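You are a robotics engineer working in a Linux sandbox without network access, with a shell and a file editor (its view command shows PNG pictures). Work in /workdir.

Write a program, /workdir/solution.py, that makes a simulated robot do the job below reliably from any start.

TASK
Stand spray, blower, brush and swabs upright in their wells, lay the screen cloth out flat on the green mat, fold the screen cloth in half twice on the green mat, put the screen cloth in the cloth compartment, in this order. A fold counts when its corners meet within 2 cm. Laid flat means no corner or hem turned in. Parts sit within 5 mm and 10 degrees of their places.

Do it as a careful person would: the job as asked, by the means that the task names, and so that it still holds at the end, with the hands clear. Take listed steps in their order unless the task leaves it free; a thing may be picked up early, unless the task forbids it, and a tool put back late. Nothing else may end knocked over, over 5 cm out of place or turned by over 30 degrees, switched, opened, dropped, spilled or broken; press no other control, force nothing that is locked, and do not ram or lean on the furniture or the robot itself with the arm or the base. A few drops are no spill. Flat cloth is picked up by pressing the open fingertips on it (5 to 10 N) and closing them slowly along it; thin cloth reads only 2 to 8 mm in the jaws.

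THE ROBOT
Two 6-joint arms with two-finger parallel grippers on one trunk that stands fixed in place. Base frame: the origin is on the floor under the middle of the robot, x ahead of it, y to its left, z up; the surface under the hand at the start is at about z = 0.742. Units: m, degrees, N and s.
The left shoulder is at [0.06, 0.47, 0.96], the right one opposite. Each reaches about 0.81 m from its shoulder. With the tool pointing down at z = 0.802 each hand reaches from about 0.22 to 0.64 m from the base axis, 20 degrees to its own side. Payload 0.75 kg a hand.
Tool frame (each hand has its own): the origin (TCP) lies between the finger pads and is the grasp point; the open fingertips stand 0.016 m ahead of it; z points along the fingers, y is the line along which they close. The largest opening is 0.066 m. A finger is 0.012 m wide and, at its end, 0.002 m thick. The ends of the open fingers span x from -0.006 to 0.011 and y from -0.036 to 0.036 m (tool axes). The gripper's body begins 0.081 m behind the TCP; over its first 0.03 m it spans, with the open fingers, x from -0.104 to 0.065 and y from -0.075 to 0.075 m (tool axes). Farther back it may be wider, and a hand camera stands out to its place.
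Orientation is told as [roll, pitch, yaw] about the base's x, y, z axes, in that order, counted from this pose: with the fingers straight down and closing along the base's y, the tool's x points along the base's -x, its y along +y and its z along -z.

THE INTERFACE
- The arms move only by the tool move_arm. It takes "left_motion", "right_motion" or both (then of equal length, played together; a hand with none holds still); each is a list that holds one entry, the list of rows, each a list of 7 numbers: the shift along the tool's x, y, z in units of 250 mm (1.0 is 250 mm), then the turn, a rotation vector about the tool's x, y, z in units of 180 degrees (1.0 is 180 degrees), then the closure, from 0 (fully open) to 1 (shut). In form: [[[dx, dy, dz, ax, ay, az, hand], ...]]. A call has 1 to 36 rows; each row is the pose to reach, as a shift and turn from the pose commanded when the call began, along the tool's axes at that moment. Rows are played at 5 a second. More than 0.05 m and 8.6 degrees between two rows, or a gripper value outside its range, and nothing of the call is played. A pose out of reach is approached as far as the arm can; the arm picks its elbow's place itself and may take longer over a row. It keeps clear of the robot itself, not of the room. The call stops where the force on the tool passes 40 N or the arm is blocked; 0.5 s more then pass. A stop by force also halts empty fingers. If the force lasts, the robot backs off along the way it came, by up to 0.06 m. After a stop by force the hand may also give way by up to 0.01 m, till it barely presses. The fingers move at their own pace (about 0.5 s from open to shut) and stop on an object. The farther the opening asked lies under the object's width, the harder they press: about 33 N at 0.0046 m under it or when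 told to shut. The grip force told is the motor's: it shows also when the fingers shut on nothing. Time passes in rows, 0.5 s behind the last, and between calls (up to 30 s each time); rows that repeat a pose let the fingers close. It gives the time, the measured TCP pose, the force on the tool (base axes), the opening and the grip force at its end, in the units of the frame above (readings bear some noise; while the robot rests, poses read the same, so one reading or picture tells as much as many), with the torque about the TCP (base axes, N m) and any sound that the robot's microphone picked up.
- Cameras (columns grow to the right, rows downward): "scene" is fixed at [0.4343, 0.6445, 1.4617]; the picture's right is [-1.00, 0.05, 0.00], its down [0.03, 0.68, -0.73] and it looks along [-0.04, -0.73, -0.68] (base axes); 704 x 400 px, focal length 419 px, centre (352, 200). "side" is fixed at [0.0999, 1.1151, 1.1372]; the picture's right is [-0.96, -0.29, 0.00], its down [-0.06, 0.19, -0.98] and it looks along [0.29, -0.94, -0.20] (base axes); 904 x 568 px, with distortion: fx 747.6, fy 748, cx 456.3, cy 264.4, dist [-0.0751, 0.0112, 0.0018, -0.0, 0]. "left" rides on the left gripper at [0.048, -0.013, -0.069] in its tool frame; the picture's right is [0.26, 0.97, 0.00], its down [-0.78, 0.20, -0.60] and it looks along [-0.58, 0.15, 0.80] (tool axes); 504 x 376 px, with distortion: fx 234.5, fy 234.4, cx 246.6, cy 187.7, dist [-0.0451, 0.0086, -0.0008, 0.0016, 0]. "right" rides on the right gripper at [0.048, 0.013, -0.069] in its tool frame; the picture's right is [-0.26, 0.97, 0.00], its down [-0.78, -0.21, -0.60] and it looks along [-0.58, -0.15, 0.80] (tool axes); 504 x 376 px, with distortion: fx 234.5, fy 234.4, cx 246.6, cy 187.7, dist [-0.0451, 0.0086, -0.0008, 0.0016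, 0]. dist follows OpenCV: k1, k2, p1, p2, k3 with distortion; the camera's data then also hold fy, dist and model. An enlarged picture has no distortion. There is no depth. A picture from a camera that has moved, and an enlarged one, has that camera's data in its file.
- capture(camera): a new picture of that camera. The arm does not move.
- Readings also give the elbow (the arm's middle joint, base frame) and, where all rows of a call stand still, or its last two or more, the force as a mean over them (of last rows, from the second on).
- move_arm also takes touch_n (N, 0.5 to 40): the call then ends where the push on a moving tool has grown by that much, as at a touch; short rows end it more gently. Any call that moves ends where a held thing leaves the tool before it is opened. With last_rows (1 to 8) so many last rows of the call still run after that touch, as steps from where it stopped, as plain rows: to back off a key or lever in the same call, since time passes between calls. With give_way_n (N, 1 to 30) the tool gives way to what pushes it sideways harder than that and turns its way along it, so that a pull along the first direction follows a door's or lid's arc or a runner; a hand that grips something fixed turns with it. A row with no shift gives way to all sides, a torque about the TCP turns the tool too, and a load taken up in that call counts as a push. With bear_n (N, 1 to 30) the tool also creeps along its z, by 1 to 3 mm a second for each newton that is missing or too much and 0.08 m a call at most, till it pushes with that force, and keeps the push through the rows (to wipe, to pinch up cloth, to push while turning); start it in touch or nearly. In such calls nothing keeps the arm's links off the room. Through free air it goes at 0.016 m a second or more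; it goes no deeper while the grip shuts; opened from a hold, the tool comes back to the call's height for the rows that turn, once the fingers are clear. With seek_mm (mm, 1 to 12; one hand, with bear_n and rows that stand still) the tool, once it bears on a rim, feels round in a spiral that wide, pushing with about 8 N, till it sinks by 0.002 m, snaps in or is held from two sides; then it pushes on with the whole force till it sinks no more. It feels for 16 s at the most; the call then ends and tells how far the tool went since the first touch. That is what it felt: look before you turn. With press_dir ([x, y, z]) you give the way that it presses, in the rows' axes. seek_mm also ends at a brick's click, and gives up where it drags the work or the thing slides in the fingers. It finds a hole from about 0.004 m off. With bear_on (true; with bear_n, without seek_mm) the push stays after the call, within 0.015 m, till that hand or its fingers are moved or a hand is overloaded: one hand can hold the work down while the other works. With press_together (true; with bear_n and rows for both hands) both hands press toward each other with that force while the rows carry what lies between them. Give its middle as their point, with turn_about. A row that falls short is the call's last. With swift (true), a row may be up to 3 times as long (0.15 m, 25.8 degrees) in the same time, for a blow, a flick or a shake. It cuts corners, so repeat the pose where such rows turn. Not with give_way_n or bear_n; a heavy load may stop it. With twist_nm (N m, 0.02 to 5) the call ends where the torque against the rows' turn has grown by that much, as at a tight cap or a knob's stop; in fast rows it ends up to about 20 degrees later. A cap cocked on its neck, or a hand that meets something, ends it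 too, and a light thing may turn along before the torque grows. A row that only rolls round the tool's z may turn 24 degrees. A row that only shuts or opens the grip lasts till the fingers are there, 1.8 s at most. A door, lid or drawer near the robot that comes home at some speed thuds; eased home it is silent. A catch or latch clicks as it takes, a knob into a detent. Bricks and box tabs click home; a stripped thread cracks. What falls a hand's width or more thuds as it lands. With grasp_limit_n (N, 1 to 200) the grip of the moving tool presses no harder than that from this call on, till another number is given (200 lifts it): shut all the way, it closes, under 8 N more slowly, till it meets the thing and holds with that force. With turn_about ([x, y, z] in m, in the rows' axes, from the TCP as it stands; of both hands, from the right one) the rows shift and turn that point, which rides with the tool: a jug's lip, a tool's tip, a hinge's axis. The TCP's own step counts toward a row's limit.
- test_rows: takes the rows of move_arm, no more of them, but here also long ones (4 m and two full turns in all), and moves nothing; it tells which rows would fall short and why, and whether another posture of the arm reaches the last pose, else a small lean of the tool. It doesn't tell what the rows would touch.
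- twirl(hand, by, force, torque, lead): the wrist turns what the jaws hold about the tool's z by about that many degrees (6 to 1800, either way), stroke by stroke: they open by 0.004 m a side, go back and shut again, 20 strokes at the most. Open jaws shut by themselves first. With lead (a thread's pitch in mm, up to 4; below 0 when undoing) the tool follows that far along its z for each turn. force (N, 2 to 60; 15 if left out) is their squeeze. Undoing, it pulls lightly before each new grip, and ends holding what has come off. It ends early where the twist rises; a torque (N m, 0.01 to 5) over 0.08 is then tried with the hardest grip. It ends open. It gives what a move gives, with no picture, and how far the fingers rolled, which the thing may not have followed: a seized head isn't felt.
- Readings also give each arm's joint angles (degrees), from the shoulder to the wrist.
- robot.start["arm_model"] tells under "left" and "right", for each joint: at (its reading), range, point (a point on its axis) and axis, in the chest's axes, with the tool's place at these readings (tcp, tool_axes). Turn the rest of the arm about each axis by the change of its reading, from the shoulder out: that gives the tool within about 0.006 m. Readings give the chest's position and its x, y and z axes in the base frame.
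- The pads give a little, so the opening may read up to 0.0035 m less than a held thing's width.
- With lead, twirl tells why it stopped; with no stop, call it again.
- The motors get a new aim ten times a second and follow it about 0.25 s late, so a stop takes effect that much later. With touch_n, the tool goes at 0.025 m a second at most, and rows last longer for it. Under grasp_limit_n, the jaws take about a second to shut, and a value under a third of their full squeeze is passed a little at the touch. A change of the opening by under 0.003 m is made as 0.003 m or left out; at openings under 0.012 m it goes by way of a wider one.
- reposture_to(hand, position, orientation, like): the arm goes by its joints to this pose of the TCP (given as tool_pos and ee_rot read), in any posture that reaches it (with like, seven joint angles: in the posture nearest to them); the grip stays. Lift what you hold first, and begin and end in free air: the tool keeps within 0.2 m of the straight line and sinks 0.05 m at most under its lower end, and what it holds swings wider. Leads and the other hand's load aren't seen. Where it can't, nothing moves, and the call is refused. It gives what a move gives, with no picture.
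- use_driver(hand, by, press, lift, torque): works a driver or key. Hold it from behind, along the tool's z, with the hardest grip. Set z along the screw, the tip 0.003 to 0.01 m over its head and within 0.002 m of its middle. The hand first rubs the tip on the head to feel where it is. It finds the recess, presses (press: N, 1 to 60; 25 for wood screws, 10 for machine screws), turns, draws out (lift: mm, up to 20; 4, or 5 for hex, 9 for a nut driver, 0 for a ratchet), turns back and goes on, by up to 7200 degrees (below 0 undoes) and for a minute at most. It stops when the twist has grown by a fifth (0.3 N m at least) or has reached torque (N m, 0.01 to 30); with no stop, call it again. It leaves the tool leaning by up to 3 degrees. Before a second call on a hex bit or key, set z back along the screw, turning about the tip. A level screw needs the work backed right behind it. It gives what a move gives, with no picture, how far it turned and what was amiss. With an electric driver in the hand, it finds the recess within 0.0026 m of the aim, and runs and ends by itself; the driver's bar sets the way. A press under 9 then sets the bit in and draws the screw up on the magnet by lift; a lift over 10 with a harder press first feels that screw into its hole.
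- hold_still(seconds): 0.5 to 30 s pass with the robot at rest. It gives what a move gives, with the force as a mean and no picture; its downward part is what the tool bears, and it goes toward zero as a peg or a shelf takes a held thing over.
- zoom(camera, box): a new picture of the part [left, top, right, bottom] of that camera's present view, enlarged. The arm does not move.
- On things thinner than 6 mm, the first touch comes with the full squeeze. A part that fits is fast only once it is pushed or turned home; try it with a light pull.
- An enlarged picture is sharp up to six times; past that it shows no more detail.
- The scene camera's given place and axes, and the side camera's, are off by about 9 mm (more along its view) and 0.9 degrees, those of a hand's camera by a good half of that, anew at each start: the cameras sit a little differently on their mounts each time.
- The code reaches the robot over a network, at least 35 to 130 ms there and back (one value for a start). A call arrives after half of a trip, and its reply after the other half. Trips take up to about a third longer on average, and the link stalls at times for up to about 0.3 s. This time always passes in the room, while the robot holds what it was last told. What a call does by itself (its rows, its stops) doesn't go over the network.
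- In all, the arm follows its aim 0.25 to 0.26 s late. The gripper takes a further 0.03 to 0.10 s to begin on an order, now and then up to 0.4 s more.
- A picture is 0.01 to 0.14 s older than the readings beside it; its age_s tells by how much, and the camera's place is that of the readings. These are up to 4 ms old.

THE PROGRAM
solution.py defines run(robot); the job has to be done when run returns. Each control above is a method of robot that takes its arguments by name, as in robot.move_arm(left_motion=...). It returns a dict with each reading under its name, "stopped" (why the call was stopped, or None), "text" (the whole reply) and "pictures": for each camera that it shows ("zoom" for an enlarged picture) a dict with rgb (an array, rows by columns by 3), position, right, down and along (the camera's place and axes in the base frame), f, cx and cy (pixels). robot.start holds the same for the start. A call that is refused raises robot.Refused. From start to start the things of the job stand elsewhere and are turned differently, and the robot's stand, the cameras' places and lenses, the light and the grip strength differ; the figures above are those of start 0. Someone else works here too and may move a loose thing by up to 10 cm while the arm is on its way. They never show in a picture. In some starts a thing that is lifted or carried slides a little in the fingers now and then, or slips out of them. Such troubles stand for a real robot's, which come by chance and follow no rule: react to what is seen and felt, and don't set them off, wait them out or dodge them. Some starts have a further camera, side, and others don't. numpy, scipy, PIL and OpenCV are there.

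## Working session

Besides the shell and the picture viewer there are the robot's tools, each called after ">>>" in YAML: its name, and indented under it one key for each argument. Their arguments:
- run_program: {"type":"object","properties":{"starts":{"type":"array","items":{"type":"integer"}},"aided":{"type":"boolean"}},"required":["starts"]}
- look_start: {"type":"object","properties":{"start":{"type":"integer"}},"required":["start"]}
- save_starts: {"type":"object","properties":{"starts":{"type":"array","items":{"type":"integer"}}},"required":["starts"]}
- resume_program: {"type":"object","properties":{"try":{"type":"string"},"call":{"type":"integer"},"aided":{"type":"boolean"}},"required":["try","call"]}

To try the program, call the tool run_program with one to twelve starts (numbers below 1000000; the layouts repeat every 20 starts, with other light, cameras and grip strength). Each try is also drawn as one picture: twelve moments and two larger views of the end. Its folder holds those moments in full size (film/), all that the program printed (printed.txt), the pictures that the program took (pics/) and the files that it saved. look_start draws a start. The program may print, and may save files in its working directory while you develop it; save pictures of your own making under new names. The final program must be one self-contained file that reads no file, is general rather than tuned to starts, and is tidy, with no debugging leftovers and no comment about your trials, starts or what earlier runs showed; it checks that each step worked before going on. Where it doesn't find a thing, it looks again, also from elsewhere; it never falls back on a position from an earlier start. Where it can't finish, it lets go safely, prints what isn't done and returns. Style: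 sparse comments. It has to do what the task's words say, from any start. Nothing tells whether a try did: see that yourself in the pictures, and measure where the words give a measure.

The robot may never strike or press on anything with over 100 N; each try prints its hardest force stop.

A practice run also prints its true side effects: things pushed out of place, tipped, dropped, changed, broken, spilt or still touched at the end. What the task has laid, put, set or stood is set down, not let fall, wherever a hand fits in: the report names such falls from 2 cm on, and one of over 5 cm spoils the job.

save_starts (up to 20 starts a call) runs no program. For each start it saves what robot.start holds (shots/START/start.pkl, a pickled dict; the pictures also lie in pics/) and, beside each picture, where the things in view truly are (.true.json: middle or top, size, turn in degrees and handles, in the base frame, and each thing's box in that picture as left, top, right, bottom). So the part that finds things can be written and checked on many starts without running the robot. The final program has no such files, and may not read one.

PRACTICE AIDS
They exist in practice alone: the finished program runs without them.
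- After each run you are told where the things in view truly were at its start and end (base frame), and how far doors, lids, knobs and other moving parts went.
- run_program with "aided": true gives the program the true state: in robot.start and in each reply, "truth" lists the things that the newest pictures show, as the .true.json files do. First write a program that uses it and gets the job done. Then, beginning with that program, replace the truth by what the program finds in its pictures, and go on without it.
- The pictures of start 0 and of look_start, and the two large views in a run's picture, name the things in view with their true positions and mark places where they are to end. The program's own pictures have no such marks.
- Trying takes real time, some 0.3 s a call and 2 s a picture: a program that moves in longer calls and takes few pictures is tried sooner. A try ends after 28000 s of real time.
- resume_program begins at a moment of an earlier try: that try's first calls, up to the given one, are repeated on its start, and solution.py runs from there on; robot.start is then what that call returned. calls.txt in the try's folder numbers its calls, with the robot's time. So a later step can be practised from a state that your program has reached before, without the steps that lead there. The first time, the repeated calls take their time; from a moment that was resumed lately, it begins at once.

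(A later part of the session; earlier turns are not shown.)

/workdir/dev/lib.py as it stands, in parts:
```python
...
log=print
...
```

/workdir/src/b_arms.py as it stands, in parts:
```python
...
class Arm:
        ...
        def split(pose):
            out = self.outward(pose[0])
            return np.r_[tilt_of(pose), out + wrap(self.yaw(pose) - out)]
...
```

```bash
cd /workdir && cat dev/xlib.py | cut -c1-220; cat dev/devtools.py | cut -c1-220; ls -d runs/1[12]* | tr '\n' ' '
```

```text
def any_level(arm,xy,closing,z=CLOTH_Z):
    ps=[p for p in (arm.level(at(xy,z),closing+90),arm.level(at(xy,z),closing-90)) if p]
    return min(ps,key=lambda p:abs(wrap(arm.yaw(p)-arm.outward(p[0])))+2*lean_of(p)) if ps else None
def slide(rig,side,shift,force,speed=.05):
    a=rig.arms[side]; n=int(np.ceil(norm(shift)/speed*5)); g=a.goal; R=a.aim[1]
    r=rig.follow({side:[(g[0]+at(shift,0)*k/n,g[1]) for k in range(1,n+1)]},relax=False,**(dict(bear_n=force,press_dir=(-R[2]).tolist()) if force else {}))
    a.aim=(at(a.aim[0],a.forward(a.joints)[0][2]),a.aim[1]) if force else a.aim; a.aim_known=False
    log('slide',r,a.pose[0],a.goal[0],rig.reply[side+'_contact_force'])
def peek(rig,name,cam,p,r=.05):
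    save(name+'.png',rig.look_at(cam,np.array(p)+r*np.array(list(itertools.product((-1,1),(-1,1),(0,.6)))),1.0).rgb); log(name,true_corners(rig).tolist(),[a.gap for a in rig.arms.values()],rig.robot.time)
def shut(rig,side,force=7,rows=6):
    for k in range(3):
        if not rig.press(side,force,0.0,rows=rows if k==0 else 2): break
    log('shut',side,rig.arms[side].gap)
def forces(rig,tag): log(tag,[(rig.reply[s+'_contact_force'],rig.arms[s].pose[0].round(3).tolist(),rig.arms[s].gap) for s in HANDS],rig.robot.time)
def variant():
    n=int(open('/workdir/tmp/variant').read()); open('/workdir/tmp/variant','w').write(str(n+1)); log('VARIANT',n); return n
def packer_of(rig,th):
    P=Packer(rig,th['mat'],kit())
    for it in P.items: it.packed=True
    P.set_case(th['case']); return P
def folder_of(rig,mat,P,around=None):
    P.heap=np.zeros((0,3)); D=Folder(Fingers(rig,P.obstacles(None)),mat,P)
    if around is not None: D.around=np.array(around)
    return D
def cornershots(rig,name):
    save(name+'.png',np.hstack([cv2.resize(rig.look_at('scene',c+.035*np.array(list(itertools.product((-1,1),(-1,1),(0,)))),1.0).rgb[:,152:552],(200,200),interpolation=cv2.INTER_AREA) for c in true_corners(rig)]))
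def shot(rig, name, c, r=.11, h=.16):
    save(name + '.png', rig.look_at('scene', at(c, .742) + np.array(list(itertools.product((-r, r), (-r, r), (0, h)))), 1.0).rgb)
    if 'side' in rig.robot.start['pictures']:
        v = View(rig.robot.start['pictures']['side']); p = v.project(at(c, .742 + h / 2)); save(name + 's.png', rig.robot.zoom(camera='side', box=[int(a) for a in np.r_[p - [90, 57], p + [90, 57]]])['pictures']['zoom']['
    log(name, (true_corners(rig) * 1000).round().astype(int).tolist(), quality(rig.robot.truth['screen cloth']), [a.gap for a in rig.arms.values()])
def P_(tip, axes): return (np.asarray(tip) - TIP * axes[:, 2], axes)
def around(p,r): return np.asarray(p)+r*np.array(list(itertools.product((-1,1),(-1,1),(0,))))
def cs(rig, tag):
    rig.robot.capture(camera='scene'); c = true_corners(rig); t = tip_of(rig.arms['right'].pose)
    log(tag, 'tip', (t * 1000).round().astype(int).tolist(), 'rel', ((c - at(t, .742)) * 1000).round().astype(int).tolist(), 'max', round(norm(c[:, None] - c).max() * 1000), round(norm(c[:, None, :2] - c[:, :2]).max() * 
def ridge_grab(D, strip, out=.048, high=.029, lift=.08, bias=.002, lean=-26):
    fingers, rig, (left, right) = D.fingers, D.rig, D.rig.arms.values()
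    near, far = strip.corners().mean(1); inward = unit(far - near)
    heading, spot = bearing(inward), near + D.margin * inward + bias * left_of(inward)
    pleat = next(filter(left.can, (tipped(at(spot, CLOTH_Z), facing(heading - skew, 35)) for skew in range(0, 13, 2))), None)
    rig.park("right"); fingers.pinch(strip, {"left": Grip(0, pleat, inward)}, 0.046, tries=1); spot = fingers.tip("left")[:2]
    fingers.carry(0.06, left=tipped(at(spot, MAT_Z + lift), pleat[1]))
    ridge = tipped(at(spot + out * inward, MAT_Z + high), facing(heading, lean)); log('can', right.can(ridge))
    rig.move(speed=0.2, closures={"right": 1 - 0.05 / JAW}, right=tipped(tip_of(ridge) + at(0.07 * inward, 0.08), facing(heading, -16)))
    rig.move(speed=0.1, close=True, right=backed(ridge, 0.04)); rig.settle("right")
    rig.move(speed=0.06, close=True, right=ridge); rig.settle("right")
    shot(rig, 's0', spot + .06 * inward, .09, .05)
    fingers.clasp("right"); rig.jaws({"left": 0.025})
    rig.move(speed=0.1, close=True, left=[backed(left.goal, 0.03), raised(backed(left.goal, 0.03), 0.06)]); rig.park("left")
    return spot, inward
def trailing(frame, x, y, z, pitch):
    return tipped(at(frame.point([x, y]), z), facing(frame.yaw + 90, pitch, -90))
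def eye(rig, name):
    v = View(rig.robot.start['pictures']['right']); a = rig.arms['right']; p = v.project(tip_of(a.pose), a.camera(a.pose))
    save(name + '.png', rig.robot.zoom(camera='right', box=[int(x) for x in np.r_[np.clip(p - [170, 127], 0, None), np.clip(p + [170, 127], None, [504, 376])]])['pictures']['zoom']['rgb'])
def sweep(rig, way, shift, to, force=7, rows=8):
    a = rig.arms['right']; position, axes = a.aim; c0 = a.closure; c1 = 1 - to / JAW
    plan = [(a.inverse(position + at(way, 0) * shift * k / rows, axes, a.wanted), c0 + (c1 - c0) * k / rows) for k in range(1, rows + 1)]
    r = rig.send({'right': plan}, bear_n=force, press_dir=(-UP @ axes).tolist())
    if r: rig.press('right', force, to, rows=2)
    a.aim = (at(a.aim[0], a.forward(a.joints)[0][2]), a.aim[1]); a.goal, a.wanted, a.aim_known = a.pose, a.joints, False
def end_pose(D, edge, way, op, out, tilt):
    return pitched(D.rig.arms['right'].level(at(edge + way * (op / 2 - out), CLOTH_Z), bearing(way) - 90), way, tilt)
def flip(D, tip, stop, yaw, h=.018, rise=.062):
    F = D.fingers; way = unit(stop - tip)
    F.carry(.1, right=[F.pose('right', at(tip + (stop - tip) * (1 - np.cos(a)) / 2, MAT_Z + h + rise * np.sin(a)), yaw) for a in np.radians([25, 50, 75, 100, 125, 150, 180])])
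def brush(rig, way, wide=.022):
    rig.jaws({'right': wide}, rows=3); g = rig.arms['right'].goal
    rig.move(speed=.08, right=[(g[0] + at(way, 0) * .03 + .012 * UP, g[1]), (g[0] + at(way, 0) * .06 + .08 * UP, g[1])])
def low_stow(D, case):
    F, rig = D.fingers, D.rig; arm = rig.arms['right']
    packet = D.look(); start, end = packet.corners().mean(0); way = unit(end - start); yaw = bearing(way) - 90
    F.approach(packet, {"right": F.pose("right", at(start + 0.012 * way, MAT_Z), yaw)}, LOOP, 0.006); rig.settle('right'); F.clasp('right')
    tip = F.tip('right')[:2]; ell = (end - tip) @ way; log('ell', ell); cs(rig, 'grabbed')
    F.carry(.06, right=F.pose('right', at(tip - .005 * way, MAT_Z + .025), yaw)); x = COMPARTMENT[0] + .003
    F.carry(.08, right=[trailing(case, x, y, FLOOR_Z + h, p) for y, h, p in ((.21, .035, 20), (.15, .05, 20), (.09, .052, 20), (.03, .04, 20), (.074 - ell, .03, 10), (.074 - ell, .018, 10))])
    F.release('right', opening=.035); cs(rig, 'released'); shot(rig, 's9', case.point(COMPARTMENT), .1, .04)
def state(rig, tag, edge, way):
    a = rig.arms['right']; p = a.pose; t = tip_of(p); y = p[1][:, 1] * np.sign(p[1][:2, 1] @ way)
    log('  ', tag, 'tilt %.2f' % np.degrees(np.arcsin(y[2])), 'outer/inner in %.1f %.1f' % tuple(((t + s * y * a.gap / 2)[:2] - edge) @ way * 1000 for s in (-1, 1)),
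        'z %.1f %.1f' % tuple(((t + s * y * a.gap / 2)[2] - MAT_Z) * 1000 for s in (-1, 1)), 'gap', a.gap, rig.reply['right_finger_force'], rig.reply['right_contact_force'])
def staged(D, strip, edge, way, op, tilts, force=7, out=.006, follow=.5, stages=4, pics=True, to=0.0, limit=None, rows=8):
    """tilts: tilt at the start and at the end of each stage"""
    F, rig = D.fingers, D.rig; a = rig.arms['right']
    F.approach(strip, {'right': end_pose(D, edge, way, op, out, tilts[0])}, op, .002); state(rig, 'hover', edge, way)
    rig.press('right', force, bear_on=True); state(rig, 'press', edge, way); n = rows // stages; lim = dict(grasp_limit_n=limit) if limit else {}
    if pics: eye(rig, 'e0')
    for s in range(stages):
        plan = []; base = a.aim
        for k in range(1, n + 1):
            p = pitched(base, way, (tilts[s + 1] - tilts[s]) * k / n)
            plan.append((a.inverse(p[0] + at(way, 0) * follow * (op - to) * k / rows, p[1], a.wanted), 1 - (op - (op - to) * (s * n + k) / rows) / JAW))
        r = rig.send({'right': plan}, bear_n=force, bear_on=s < stages - 1, **lim, press_dir=(-UP @ base[1]).tolist())
        a.aim = (at(a.aim[0], a.forward(a.joints)[0][2]), a.aim[1]); a.goal, a.wanted, a.aim_known = a.pose, a.joints, False
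        state(rig, 'stage', edge, way)
        if pics: eye(rig, 'e%d' % (s + 1))
    if r: rig.press('right', force, to, rows=2)
    F.carry(0.06, right=[raised(a.goal, 0.004), raised(a.goal, 0.014)]); state(rig, 'up', edge, way); eye(rig, 'e9')
def flip_over(D, start, end, way):
    F, arm = D.fingers, D.rig.arms['right']; tip, yaw = F.tip('right')[:2], bearing(way) - 90
    inset = (tip - start) @ way; length = norm(end - start) - 2 * inset - SHORT
    arc = [at(tip + way * length * (1 - np.cos(angle)) / 2, MAT_Z + 0.018 + 0.062 * np.sin(angle)) for angle in np.radians([25, 50, 75, 100, 125, 150, 180])]
    F.carry(0.1, right=[F.pose("right", point, yaw) for point in arc]); note("over", D.rig, pts=around(arc[-1], 0.1))
    D.rig.jaws({"right": 0.022}, rows=3)
    D.rig.move(speed=0.08, right=[F.pose("right", arc[-1] + at(way * (inset + far), high), yaw) for far, high in LEAVE])
    note("done", D.rig, pts=around(at(end - .07 * way, .75), 0.1))
def rolling(D, strip, edge, way, op, step, least, force=7, out=.006, follow=.5, stages=1, limit=None, rows=8, tilt_of_gap=None):
    F, rig = D.fingers, D.rig; a = rig.arms['right']; gaps = np.linspace(op, 0, rows + 1)
    tilts = np.degrees(np.arcsin(step / np.maximum(gaps, least))) if tilt_of_gap is None else tilt_of_gap(gaps)
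    F.approach(strip, {'right': end_pose(D, edge, way, op, out, tilts[0])}, op, .002)
    rig.press('right', force, bear_on=True); state(rig, 'press', edge, way); n = rows // stages; lim = dict(grasp_limit_n=limit) if limit else {}
    for s in range(stages):
        plan = []; base = a.aim
        for k in range(1, n + 1):
            p = pitched(base, way, tilts[s * n + k] - tilts[s * n])
            plan.append((a.inverse(p[0] + at(way, 0) * follow * op * k / rows, p[1], a.wanted), 1 - gaps[s * n + k] / JAW))
        r = rig.send({'right': plan}, bear_n=force, bear_on=s < stages - 1, **lim, press_dir=(-UP @ base[1]).tolist())
        a.aim = (at(a.aim[0], a.forward(a.joints)[0][2]), a.aim[1]); a.goal, a.wanted, a.aim_known = a.pose, a.joints, False
        state(rig, 'stage', edge, way)
        if stages > 1: eye(rig, 'e%d' % (s + 1))
    if r: rig.press('right', force, 0.0, rows=2)
    F.carry(0.06, right=[raised(a.goal, 0.004), raised(a.goal, 0.014)]); state(rig, 'up', edge, way); eye(rig, 'e9')
def pk(rig, tag):
    rig.robot.capture(camera='scene'); c = true_corners(rig)
    log(tag, ((c - [0, 0, .742]) * 1000).round().astype(int).tolist(), 'max', round(norm(c[:, None] - c).max() * 1000), round(norm(c[:, None, :2] - c[:, :2]).max() * 1000), 'top', round((rig.robot.truth['screen cloth']['
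def even_up(D, way, op=.05, travel=.02, force=4, inside=.004, side_in=.03, tilt=0):
    F, rig = D.fingers, D.rig
    packet = D.look(); far = packet.corners()[1, 1]; log('corner', far, packet.box.size)
    spot = far - (HALO + inside + op / 2) * way - side_in * packet.box.axes[0]
    side, g = min(((s, g) for s in HANDS for g in F.grips(s, [(0, spot, way)], (), (0,))), key=lambda p: p[1].cost); a = rig.arms[side]
    log('even', side, lean_of(g.pose)); rig.park(other_than(side))
    F.approach(None, {side: pitched(raised(g.pose, .003), way, tilt)}, op, .004)
    F.rub({side: way * travel / 2}, np.linspace(op, op - travel, 6)[1:], force); pk(rig, 'slid')
    v = View(rig.robot.start['pictures'][side]); p = v.project(tip_of(a.pose), a.camera(a.pose))
    save('e1.png', rig.robot.zoom(camera=side, box=[int(x) for x in np.r_[np.clip(p - [170, 127], 0, None), np.clip(p + [170, 127], None, [504, 376])]])['pictures']['zoom']['rgb'])
    rig.move(speed=.06, **{side: [raised(a.goal, .004), raised(a.goal, .06)]}); rig.park(side); note('even', rig, pts=around(at(far - .07 * way - [.07, 0], .75), 0.1)); pk(rig, 'evened')
def eye2(rig, side, name):
    a = rig.arms[side]; v = View(rig.robot.start['pictures'][side]); p = v.project(tip_of(a.pose), a.camera(a.pose))
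    save(name + '.png', rig.robot.zoom(camera=side, box=[int(x) for x in np.r_[np.clip(p - [170, 127], 0, None), np.clip(p + [170, 127], None, [504, 376])]])['pictures']['zoom']['rgb'])
def pull_top(D, end, way, back=.045, op=.03, pull=.02, dx=.015, hover=None, lift=.012, px=0):
    F, rig = D.fingers, D.rig
    spot = end - back * way - dx * left_of(way)
    side, g = min(((s, g) for s in ('right',) for g in F.grips(s, [(0, spot, way)], (), (0,))), key=lambda p: p[1].cost); a = rig.arms[side]
    log('pull', side, lean_of(g.pose)); rig.park(other_than(side))
    if hover:
        F.approach(None, {side: g.pose}, op, hover); rig.settle(side); rig.jaws({side: 0.0}, rows=5)
    else:
        F.approach(None, {side: raised(g.pose, .004)}, op, .004); rig.press(side, 5, bear_on=True); shut(rig, side, 5)
    log('gap', a.gap); eye2(rig, side, 'e1'); pk(rig, 'pinched'); p = a.goal; z = MAT_Z + lift - tip_of(p)[2]
    rig.move(speed=.05, **{side: [raised(p, z), (p[0] + at(way * pull - px * left_of(way), z), p[1])]}); pk(rig, 'pulled'); note('pulled', rig, pts=around(at(end - .07 * way, .75), 0.1))
    rig.jaws({side: op}, rows=3); rig.move(speed=.06, **{side: [raised(a.goal, .004), raised(a.goal, .08)]}); note('even', rig, pts=around(at(end - .07 * way, .75), 0.1)); pk(rig, 'evened')
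import pickle, time, os, traceback
np.set_printoptions(linewidth=200, suppress=True, precision=3)
class Spy:
    """dev wrapper: counts calls, keeps truth"""
    def __init__(s, robot, n0=0):
        s._r = robot; s.start = robot.start; s.Refused = robot.Refused; s.n = n0; s.truth = {}; s.time = 0
        s._note(robot.start)
    def _note(s, r):
        for t in r.get('truth') or []: s.truth[t['name']] = t
        s.time = r.get('time_s', s.time)
    def __getattr__(s, name):
        if name.startswith('_'): raise AttributeError(name)
        f = getattr(s._r, name)
        def g(**k):
            s.n += 1
            r = f(**k); s._note(r)
            if r.get('stopped'): log('   [%d] %s stopped: %s' % (s.n, name, r['stopped']))
            odd = [l for l in r['text'].split('\n') if not l.startswith(('left_', 'right_', 'left joints', 'right joints', 'chest', 'time', 'taken', 'stopped')) and 'times;' not in l and 'so far' not in l and 'truth' not
            if odd and name != 'test_rows': log('   [%d] %s note: %s' % (s.n, name, ' | '.join(odd)[:300]))
            return r
        return g
def checkpoint(name, rig, **things):
    spy = rig.robot; rig.robot = None
    pickle.dump(dict(rig=rig.__dict__ | dict(arms={k: a.__dict__ for k, a in rig.arms.items()}), n=spy.n, start=spy.start,
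                     things={k: (type(v).__name__, v.__dict__) for k, v in things.items()}), open(name + '.ckpt', 'wb'))
    rig.robot = spy
    log('CHECKPOINT', name, 'call', spy.n, 'time', spy.time)
def restore(path, robot):
    D = pickle.load(open(path, 'rb'))
    def make(cls, d):
        o = object.__new__(cls); o.__dict__.update(d); return o
    rig = make(Rig, D['rig']); rig.arms = {k: make(Arm, a) for k, a in rig.arms.items()}
    rig.robot = Spy(robot, D['n']); rig.robot.start = D['start']
    return rig, {k: make(globals()[c], d) for k, (c, d) in D['things'].items()}
def save(name, rgb): cv2.imwrite(name, np.ascontiguousarray(rgb[..., ::-1]))

import builtins
T0=time.time()
def log(*a):
    with open('log.txt','a') as f: builtins.print(*a,file=f)
print=log
NOTE=[0]
TN=dict(spray='spray bottle',blower='air blower',brush='dust brush',swabs='swab tube')
def note_item(tag,rig,item,place=None,view=None,rating=None,case=None,well=None):
    t=rig.robot.truth.get(TN[item.name],{}); foot,axis=place or (item.foot,item.axis)
    if view is not None:
        im=cv2.resize(np.ascontiguousarray(view.rgb),None,fx=2,fy=2,interpolation=cv2.INTER_CUBIC)
        pts=foot+item.edges(foot,axis,view)[0]@upright_to(axis).T
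        if case is not None:
            loc,_=case.rims([item],False); pts=np.r_[pts,np.c_[case.point(loc[:,:2]),np.full(len(loc),case.z)]]
        for q in view.project(pts)*2+.5: cv2.circle(im,tuple(np.int32(q.clip(-1e4,1e4)*16).tolist()),12,(255,255,0),-1,cv2.LINE_AA,4)
        save(tag+'_'+item.name+'.png',im)
    log(tag,item.name,'c',rig.robot.n,'t',rig.robot.time,'w',round(time.time()-T0),'foot',(foot*1000).round(1),'axis',axis[:2].round(3),'r',None if rating is None else np.round(rating,2),
        '' if well is None else 'off well %s'%((foot-well)*1000).round(1),'true',t.get('centre'),t.get('tilt'),'gap',[a.gap for a in rig.arms.values()])
def note(name,rig,sheet=None,pts=None,**k):
    """dev: picture and truth of this moment"""
    NOTE[0]+=1; tag='n%02d_%s'%(NOTE[0],name)
    if 'item' in k: return note_item(tag,rig,**k)
    if sheet is None:
        if pts is None: pts=np.array([[x,y,z] for x in (.25,.62) for y in (-.3,.12) for z in (.74,1.05 if name=='hung' else .8)])
        save(tag+'.png',rig.look_at('scene',pts,1.0).rgb)
    t=rig.robot.truth.get('screen cloth',{})
    if sheet is not None:
        g=Raster((.2,-.57),(.7,.35),.001); c=sheet.centre
        g=Raster(c-[.22,.26],c+[.22,.26],.001)
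        pts=np.dstack([g.xy,np.full(g.shape,CLOTH_Z)])
        im=g.warp(sheet.views[-1],sheet.views[-1].rgb,CLOTH_Z)*.6
        for v in sheet.views[-2::-1]:
            m=v.shows(pts[::4,::4]); m=cv2.resize(m.astype(np.uint8),g.shape[::-1])>0; im[m]=g.warp(v,v.rgb,CLOTH_Z)[m]
        im=np.ascontiguousarray(im.clip(0,255).astype(np.uint8)); P=lambda p:tuple(int(round(a)) for a in g.cells(p))
        cv2.polylines(im,[g.cells(sheet.outline).round().astype(np.int32)],True,(255,255,255),1)
        for v in sheet.vertices:
            cv2.circle(im,P(v.point),4,(0,255,255),1); cv2.putText(im,'%.1f'%v.flaw,P(v.point+v.inward*.03),0,.5,(0,0,255),2)
        for k,q in enumerate(t.get('own_corners',[])): cv2.circle(im,P(q),3,(255,0,0),-1)
        cv2.putText(im,tag,(3,15),0,.5,(255,255,255),1)
        save(tag+'.png',im); pickle.dump(([v.__dict__ for v in sheet.views],t),open(tag+'.pkl','wb'))
    log(tag,'c',rig.robot.n,'t',rig.robot.time,'w',round(time.time()-T0),t.get('own_corners'),t.get('lies_open'),quality(t),[a.gap for a in rig.arms.values()],
        '' if sheet is None else ('area %.3f'%(sheet.area/CLOTH**2),sheet.box.size.round(3).tolist()))
def which_start():
    return int(os.getcwd().split('start')[-1].split('_')[0])
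def adopt(robot, ckpt, n0=0):
    """resume anywhere: calibration from a checkpoint, state from robot.start"""
    rig, things = restore(ckpt, robot); rig.robot.n = n0
    rig.take(robot.start)
    for a in rig.arms.values():
        a.wanted = a.joints.copy(); a.goal = a.pose; a.aim = a.forward(a.servo_aim(a.joints, 0))[:2]; a.aim_known = False
        a.closure = 1.0 if a.gap < .012 else float(np.clip(1 - a.gap / JAW, 0, 1))
    return rig, things
def closeup(rig, name, p, side, dist=.17, r=.05):
    rig.lift(side); rig.move(speed=.22, closures={side: 0.0}, **{side: rig.vantage(side, np.array(p, float), dist)})
    save(name + '.png', rig.look_at(side, np.array(p) + r * np.array(list(itertools.product((-1, 1), (-1, 1), (0,)))), 1.0).rgb)
def true_corners(rig): return np.array(rig.robot.truth['screen cloth']['own_corners'])
def quality(t):
    if 'own_corners' not in t: return ''
    c=np.array(t['own_corners']); o=t['lies_open']; r=lambda a:np.round(np.array(a)*1000).astype(int).tolist()
    if o>.85:
        best=None
        for m in (1,-1):
            q=np.array([[-1,-1],[1,-1],[1,1],[-1,1]])*.147*[1,m]; u,_,v=np.linalg.svd((c[:,:2]-c[:,:2].mean(0)).T@q); e=c[:,:2]-c[:,:2].mean(0)-q@(u@v).T
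        return 'FLAT sides %s z %s top %s'%(r(norm(c-np.roll(c,1,0))-.294),r(c[:,2]-.742),r(t['top_z']-.742))
    if .42<o<.62:
        d=sorted((norm(c[i]-c[j]),i,j) for i in range(4) for j in range(i))[:2]
        if d[1][0]<.05: return 'STRIP '+' '.join('%s=%d'%(r((c[i]-c[j])*np.sign(c[i,2]-c[j,2]+1e-6)),l*1000) for l,i,j in d)
    if o<.36 and norm(c[:,None]-c).max()<.07: return 'PACKET max %d %s top %s'%(norm(c[:,None]-c).max()*1000,r(c-at(c.mean(0),.742)),r(t['top_z']-.742))
    return ''
class _Suppress:
    def __init__(s, *k): s.k = k
    def __enter__(s): pass
    def __exit__(s, t, v, tb):
        if t is None or not issubclass(t, s.k): return False
        fr = traceback.extract_tb(tb)
        if fr[0].name == 'work': log('LOST', ['File line %d, in %s' % (f.lineno, f.name) for f in fr][-3:])
        return True
class contextlib: suppress = _Suppress
runs/110_start92 runs/111_start92 runs/112_start92 runs/113_start92 runs/114_start92 runs/115_start92 runs/116_start92 runs/117_start92 runs/118_start92 runs/119_start92 runs/120_start108 runs/120_start109 runs/120_start110 runs/120_start111 runs/120_start112 runs/120_start113 runs/120_start114 runs/120_start115 runs/120_start116 runs/120_start117 runs/120_start118 runs/120_start119 runs/121_start92 runs/122_start92 runs/123_start110 runs/124_start110 runs/125_start110 runs/126_start110 runs/127_start110 runs/128_start120 runs/128_start121 runs/128_start122 runs/128_start123 runs/128_start124 runs/128_start125 runs/128_start126 runs/128_start127 runs/128_start128 runs/128_start129 runs/128_start130 runs/128_start131 runs/129_start132 runs/129_start133 runs/129_start134 runs/129_start135 runs/129_start136 runs/129_start137 runs/129_start138 runs/129_start139 runs/129_start140 runs/129_start141 runs/129_start142 runs/129_start143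 
```

```bash
cd /workdir && grep -l "^slid\|^even " runs/*/log.txt | while read f; do echo == $f; grep "^slid\|^even\|^flipped\|^corner\|VARIANT\|_done" $f | cut -c1-220; done | tail -50; for n in 123 124 125 126 127; do echo == $n; grep -v "settled\|shift" runs/${n}_start110/log.txt | cut -c1-170 | grep -v "^e[0-9]"; done
```

```text
slide None [ 0.454 -0.311  0.758] [ 0.449 -0.32   0.758] [11.9, 10.8, 6.9]
slide None [ 0.281 -0.043  0.758] [ 0.276 -0.038  0.763] [9.3, -18.6, 0.0]
== runs/017_start1/log.txt
slide None [ 0.349 -0.258  0.758] [ 0.35  -0.26   0.758] [-13.4, -6.6, 9.8]
slide None [ 0.507 -0.03   0.757] [ 0.499 -0.031  0.758] [-15.1, 21.7, 9.0]
== runs/041_start32/log.txt
slide None [ 0.463 -0.095  0.759] [ 0.465 -0.1    0.759] [-18.6, -14.5, 8.8]
slid [ 0.421 -0.099] [ 0.44  -0.091] 0.0
slide None [ 0.46  -0.096  0.759] [ 0.463 -0.101  0.759] [-18.9, -12.7, 8.6]
slid [ 0.415 -0.096] [ 0.435 -0.087] -1.9665069580078125
slide None [ 0.462 -0.096  0.759] [ 0.465 -0.1    0.759] [-14.0, -8.0, 9.4]
slid [ 0.426 -0.087] [ 0.441 -0.089] -1.9870758056640625
slide None [ 0.463 -0.095  0.759] [ 0.465 -0.099  0.759] [-17.2, -12.0, 8.8]
slid [ 0.426 -0.087] [ 0.444 -0.092] 0.00021856605599168688
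slide None [ 0.464 -0.098  0.759] [ 0.466 -0.1    0.759] [-17.9, -13.4, 5.8]
slid [ 0.427 -0.089] [ 0.445 -0.093] 2.0249814987182617
== runs/076_start32/log.txt
VARIANT 3
slid [([14.7, -13.4, 9.9], [0.328, 0.031, 0.76], 0.0435), ([15.2, 6.7, 11.2], [0.328, -0.227, 0.76], 0.0435)] 614.2
slid [([-25.8, 14.8, 10.4], [0.543, 0.035, 0.761], 0.0458), ([-21.2, -7.9, 9.3], [0.544, -0.225, 0.759], 0.045)] 679.5
== runs/106_start92/log.txt
VARIANT 2
n03_done c 415 t 714.2 w 48 [[0.46, 0.049, 0.743], [0.491, -0.12, 0.744], [0.466, 0.048, 0.746], [0.467, 0.044, 0.745]] 0.32  [0.066, 0.0224] 
corner [0.457 0.053]
slid tip [434, 32, 747] rel [[27, 15, 1], [60, -138, 1], [27, 23, 13], [32, 12, 7]] max 165 164 top 37 0.0283
n05_done c 432 t 733.9 w 78 [[0.461, 0.049, 0.743], [0.495, -0.108, 0.743], [0.462, 0.057, 0.743], [0.467, 0.045, 0.746]] 0.32  [0.066, 0.0285] 
== runs/107_start92/log.txt
VARIANT 0
n03_done c 414 t 714.2 w 40 [[0.459, 0.044, 0.743], [0.446, 0.029, 0.751], [0.461, 0.05, 0.745], [0.466, 0.037, 0.746]] 0.27 PACKET max 26 [[1, 4, 1], [-12, -11, 9], [3, 10, 3], [8, -3, 4]] top 25 [0.066, 0.0218] 
flipped [[459, 44, 1], [446, 29, 9], [461, 50, 3], [466, 37, 4]] max 26 26 top 25
corner [0.461 0.053] [0.154 0.147]
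even left 0.0
slid [[458, 34, 1], [447, 22, 29], [458, 41, 8], [458, 34, 14]] max 32 22 top 29
evened [[457, 44, 1], [449, 37, 14], [458, 53, 3], [463, 40, 8]] max 21 18 top 22
== runs/108_start92/log.txt
VARIANT 1
n03_done c 415 t 715.7 w 49 [[0.458, 0.045, 0.743], [0.446, 0.025, 0.753], [0.465, 0.045, 0.747], [0.465, 0.038, 0.745]] 0.26 PACKET max 28 [[-1, 7, 1], [-13, -13, 11], [7, 7, 5], [7, 0, 3]] top 32 [0.066, 0.0218] 
flipped [[458, 45, 1], [446, 25, 11], [465, 45, 5], [465, 38, 3]] max 28 28 top 32
corner [0.463 0.051] [0.154 0.148]
even left 0.0
slid [[456, 53, 1], [441, 24, 31], [461, 39, 4], [459, 36, 7]] max 44 33 top 31
evened [[453, 58, 1], [444, 40, 21], [458, 58, 6], [459, 50, 6]] max 28 23 top 22
== runs/109_start92/log.txt
VARIANT 2
n03_done c 415 t 716.4 w 46 [[0.46, 0.046, 0.743], [0.442, 0.03, 0.75], [0.46, 0.05, 0.747], [0.467, 0.04, 0.747]] 0.27 PACKET max 27 [[3, 4, 1], [-15, -12, 8], [3, 8, 5], [10, -2, 5]] top 28 [0.066, 0.0218] 
flipped [[460, 46, 1], [442, 30, 8], [460, 50, 5], [467, 40, 5]] max 27 27 top 28
corner [0.46  0.051] [0.154 0.15 ]
even left 0.0
slid [[461, 43, 1], [444, 34, 30], [452, 56, 11], [466, 39, 9]] max 35 23 top 32
evened [[461, 46, 1], [447, 42, 15], [459, 56, 2], [468, 40, 2]] max 25 21 top 30
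== 123
VARIANT 0
before tip [325, -139, 1100] len 183 [[3, 8, 11], [-3, -1, 1], [3, 2, 2], [9, 13, 6]] max 19 0.0656
{'pitch': -28}
scooped tip [403, -61, 754] len 109 [[7, 2, 9], [-3, -2, 1], [2, 2, 2], [9, 12, 7]] max 19 0.0099
drag tip [392, -77, 757] len 115 [[4, -8, 10], [-3, -1, 1], [3, 1, 2], [7, 7, 8]] max 15 0.0099
drag tip [387, -243, 770] len 118 [[5, -9, 10], [-3, -2, 1], [3, 2, 2], [6, 8, 8]] max 16 0.0099
drag tip [386, -423, 783] len 115 [[8, -6, 11], [-3, -2, 1], [3, 2, 1], [7, 6, 3]] max 15 0.0099
drag tip [384, -509, 762] len 126 [[8, -11, 11], [-3, -2, 3], [3, 2, 4], [6, 4, 10]] max 16 0.0099
released tip [387, -501, 854] len 118 [[8, -11, 11], [-3, -1, 3], [3, 1, 4], [6, 4, 10]] max 16 0.0348
off [-0.007 -0.002]
== 124
VARIANT 0
before tip [325, -139, 1100] len 183 [[3, 8, 11], [-3, -1, 1], [3, 2, 2], [9, 13, 6]] max 19 0.0656
{'pitch': -28, 'follow': 0.8}
scooped tip [403, -49, 755] len 116 [[3, 6, 9], [-2, -3, 1], [2, 3, 2], [6, 16, 5]] max 20 0.0095
drag tip [387, -74, 756] len 121 [[4, -7, 10], [-2, -2, 1], [2, 2, 2], [5, 9, 8]] max 16 0.0095
drag tip [386, -244, 771] len 116 [[5, -8, 9], [-3, -2, 1], [3, 2, 2], [6, 9, 8]] max 17 0.0095
drag tip [385, -424, 783] len 112 [[6, -5, 13], [-2, -2, 1], [2, 2, 1], [5, 8, 4]] max 16 0.0095
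drag tip [384, -496, 761] len 122 [[6, -11, 11], [-2, -2, 3], [2, 2, 4], [5, 5, 8]] max 15 0.0095
released tip [387, -489, 854] len 115 [[6, -10, 11], [-2, -1, 3], [2, 1, 4], [5, 5, 9]] max 15 0.035
off [-0.002  0.01 ]
== 125
VARIANT 0
before tip [325, -139, 1100] len 183 [[3, 8, 11], [-3, -1, 1], [3, 2, 2], [9, 13, 6]] max 19 0.0656
{'pitch': -28, 'tilt': 8}
scooped tip [401, -60, 754] len 112 [[6, 3, 9], [-3, -2, 1], [3, 2, 2], [9, 13, 7]] max 19 0.0095
drag tip [391, -76, 759] len 107 [[5, 0, 9], [-3, -1, 1], [3, 1, 3], [8, 11, 7]] max 17 0.0078
drag tip [385, -244, 770] len 113 [[6, 1, 9], [-3, -2, 1], [3, 2, 2], [7, 12, 8]] max 17 0.0078
drag tip [385, -424, 784] len 106 [[9, 3, 9], [-3, -2, 1], [3, 2, 1], [8, 12, 2]] max 17 0.0078
drag tip [385, -507, 762] len 122 [[11, -4, 10], [-3, -1, 3], [3, 1, 5], [7, 9, 8]] max 15 0.0078
released tip [386, -499, 854] len 114 [[11, -3, 10], [-3, -1, 3], [3, 1, 5], [7, 10, 8]] max 15 0.035
off [-0.011 -0.005]
== 126
VARIANT 1
before tip [325, -139, 1100] len 183 [[3, 8, 11], [-3, -1, 1], [3, 2, 2], [9, 13, 6]] max 19 0.0656
{'pitch': -28, 'op': 0.027}
scooped tip [401, -69, 756] len 112 [[5, 3, 11], [-3, -1, 1], [3, 2, 2], [9, 7, 6]] max 15 0.0043
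drag tip [394, -78, 756] len 106 [[5, -1, 11], [-3, -2, 1], [3, 2, 2], [9, 3, 6]] max 14 0.0043
drag tip [386, -244, 770] len 103 [[5, 0, 11], [-3, -1, 1], [3, 2, 2], [9, 4, 6]] max 14 0.0043
drag tip [386, -424, 783] len 87 [[8, 12, 21], [-4, -3, 2], [4, 3, 5], [10, 11, 15]] max 26 0.0043
drag tip [385, -516, 762] len 111 [[8, -2, 12], [-2, -2, 3], [2, 1, 4], [10, 0, 7]] max 13 0.0043
released tip [387, -508, 854] len 103 [[9, -3, 12], [-2, -2, 3], [2, 1, 4], [11, 0, 7]] max 14 0.0352
off [-0.003 -0.022]
== 127
VARIANT 0
before tip [325, -139, 1100] len 183 [[3, 8, 11], [-3, -1, 1], [3, 2, 2], [9, 13, 6]] max 19 0.0656
{'pitch': -28, 'tilt': 13}
scooped tip [401, -60, 755] len 114 [[5, 2, 9], [-3, -2, 1], [3, 2, 3], [8, 11, 6]] max 17 0.0095
drag tip [391, -75, 759] len 106 [[6, 1, 9], [-3, -1, 1], [3, 1, 3], [8, 10, 6]] max 16 0.0078
drag tip [386, -243, 771] len 112 [[6, 2, 9], [-3, -2, 1], [3, 2, 3], [7, 11, 6]] max 16 0.0077
drag tip [386, -424, 783] len 107 [[9, 2, 9], [-3, -2, 1], [3, 2, 1], [8, 10, 3]] max 15 0.0077
drag tip [383, -508, 761] len 121 [[9, -3, 10], [-2, -1, 3], [2, 1, 5], [6, 8, 7]] max 13 0.0077
released tip [387, -499, 854] len 113 [[9, -4, 10], [-2, -2, 3], [2, 2, 5], [6, 9, 7]] max 13 0.0355
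off [-0.011 -0.007]
```

```bash
cd /workdir && cat > /tmp/ends.py <<'E'
import glob,cv2,numpy as np
T=[]
for d in sorted(glob.glob('runs/129_*')):
    fs=sorted(glob.glob(d+'/pics/*.png'))
    i=[k for k,f in enumerate(fs) if f.endswith('scene.png') and k>len(fs)-6][0]
    out=[]
    z=[k for k,f in enumerate(fs) if f.endswith('zoom.png')][-1]
    for f in (fs[z-2],fs[i-1]):
        im=cv2.imread(f); b,g,r=cv2.split(im.astype(float)+3)
        m=(np.log(r/b)>1)&(np.log(r/g)<.6)
        n,l,st,c=cv2.connectedComponentsWithStats(m.astype(np.uint8)); k=1+st[1:,4].argmax(); x,y,w,h,_=st[k]
        s=max(w,h)/2+12; M=np.array([[125/s,0,125-(x+w/2)*125/s],[0,125/s,125-(y+h/2)*125/s]])
        o=cv2.warpAffine(im,M,(250,250),flags=cv2.INTER_CUBIC); cv2.putText(o,d[-3:],(2,14),0,.5,(255,255,255)); out.append(o)
    T.append(np.hstack(out))
cv2.imwrite('/tmp/g.png',np.vstack([np.hstack(T[i:i+3]) for i in range(0,12,3)]))
E
python3 /tmp/ends.py
```

```text
(no output)
```

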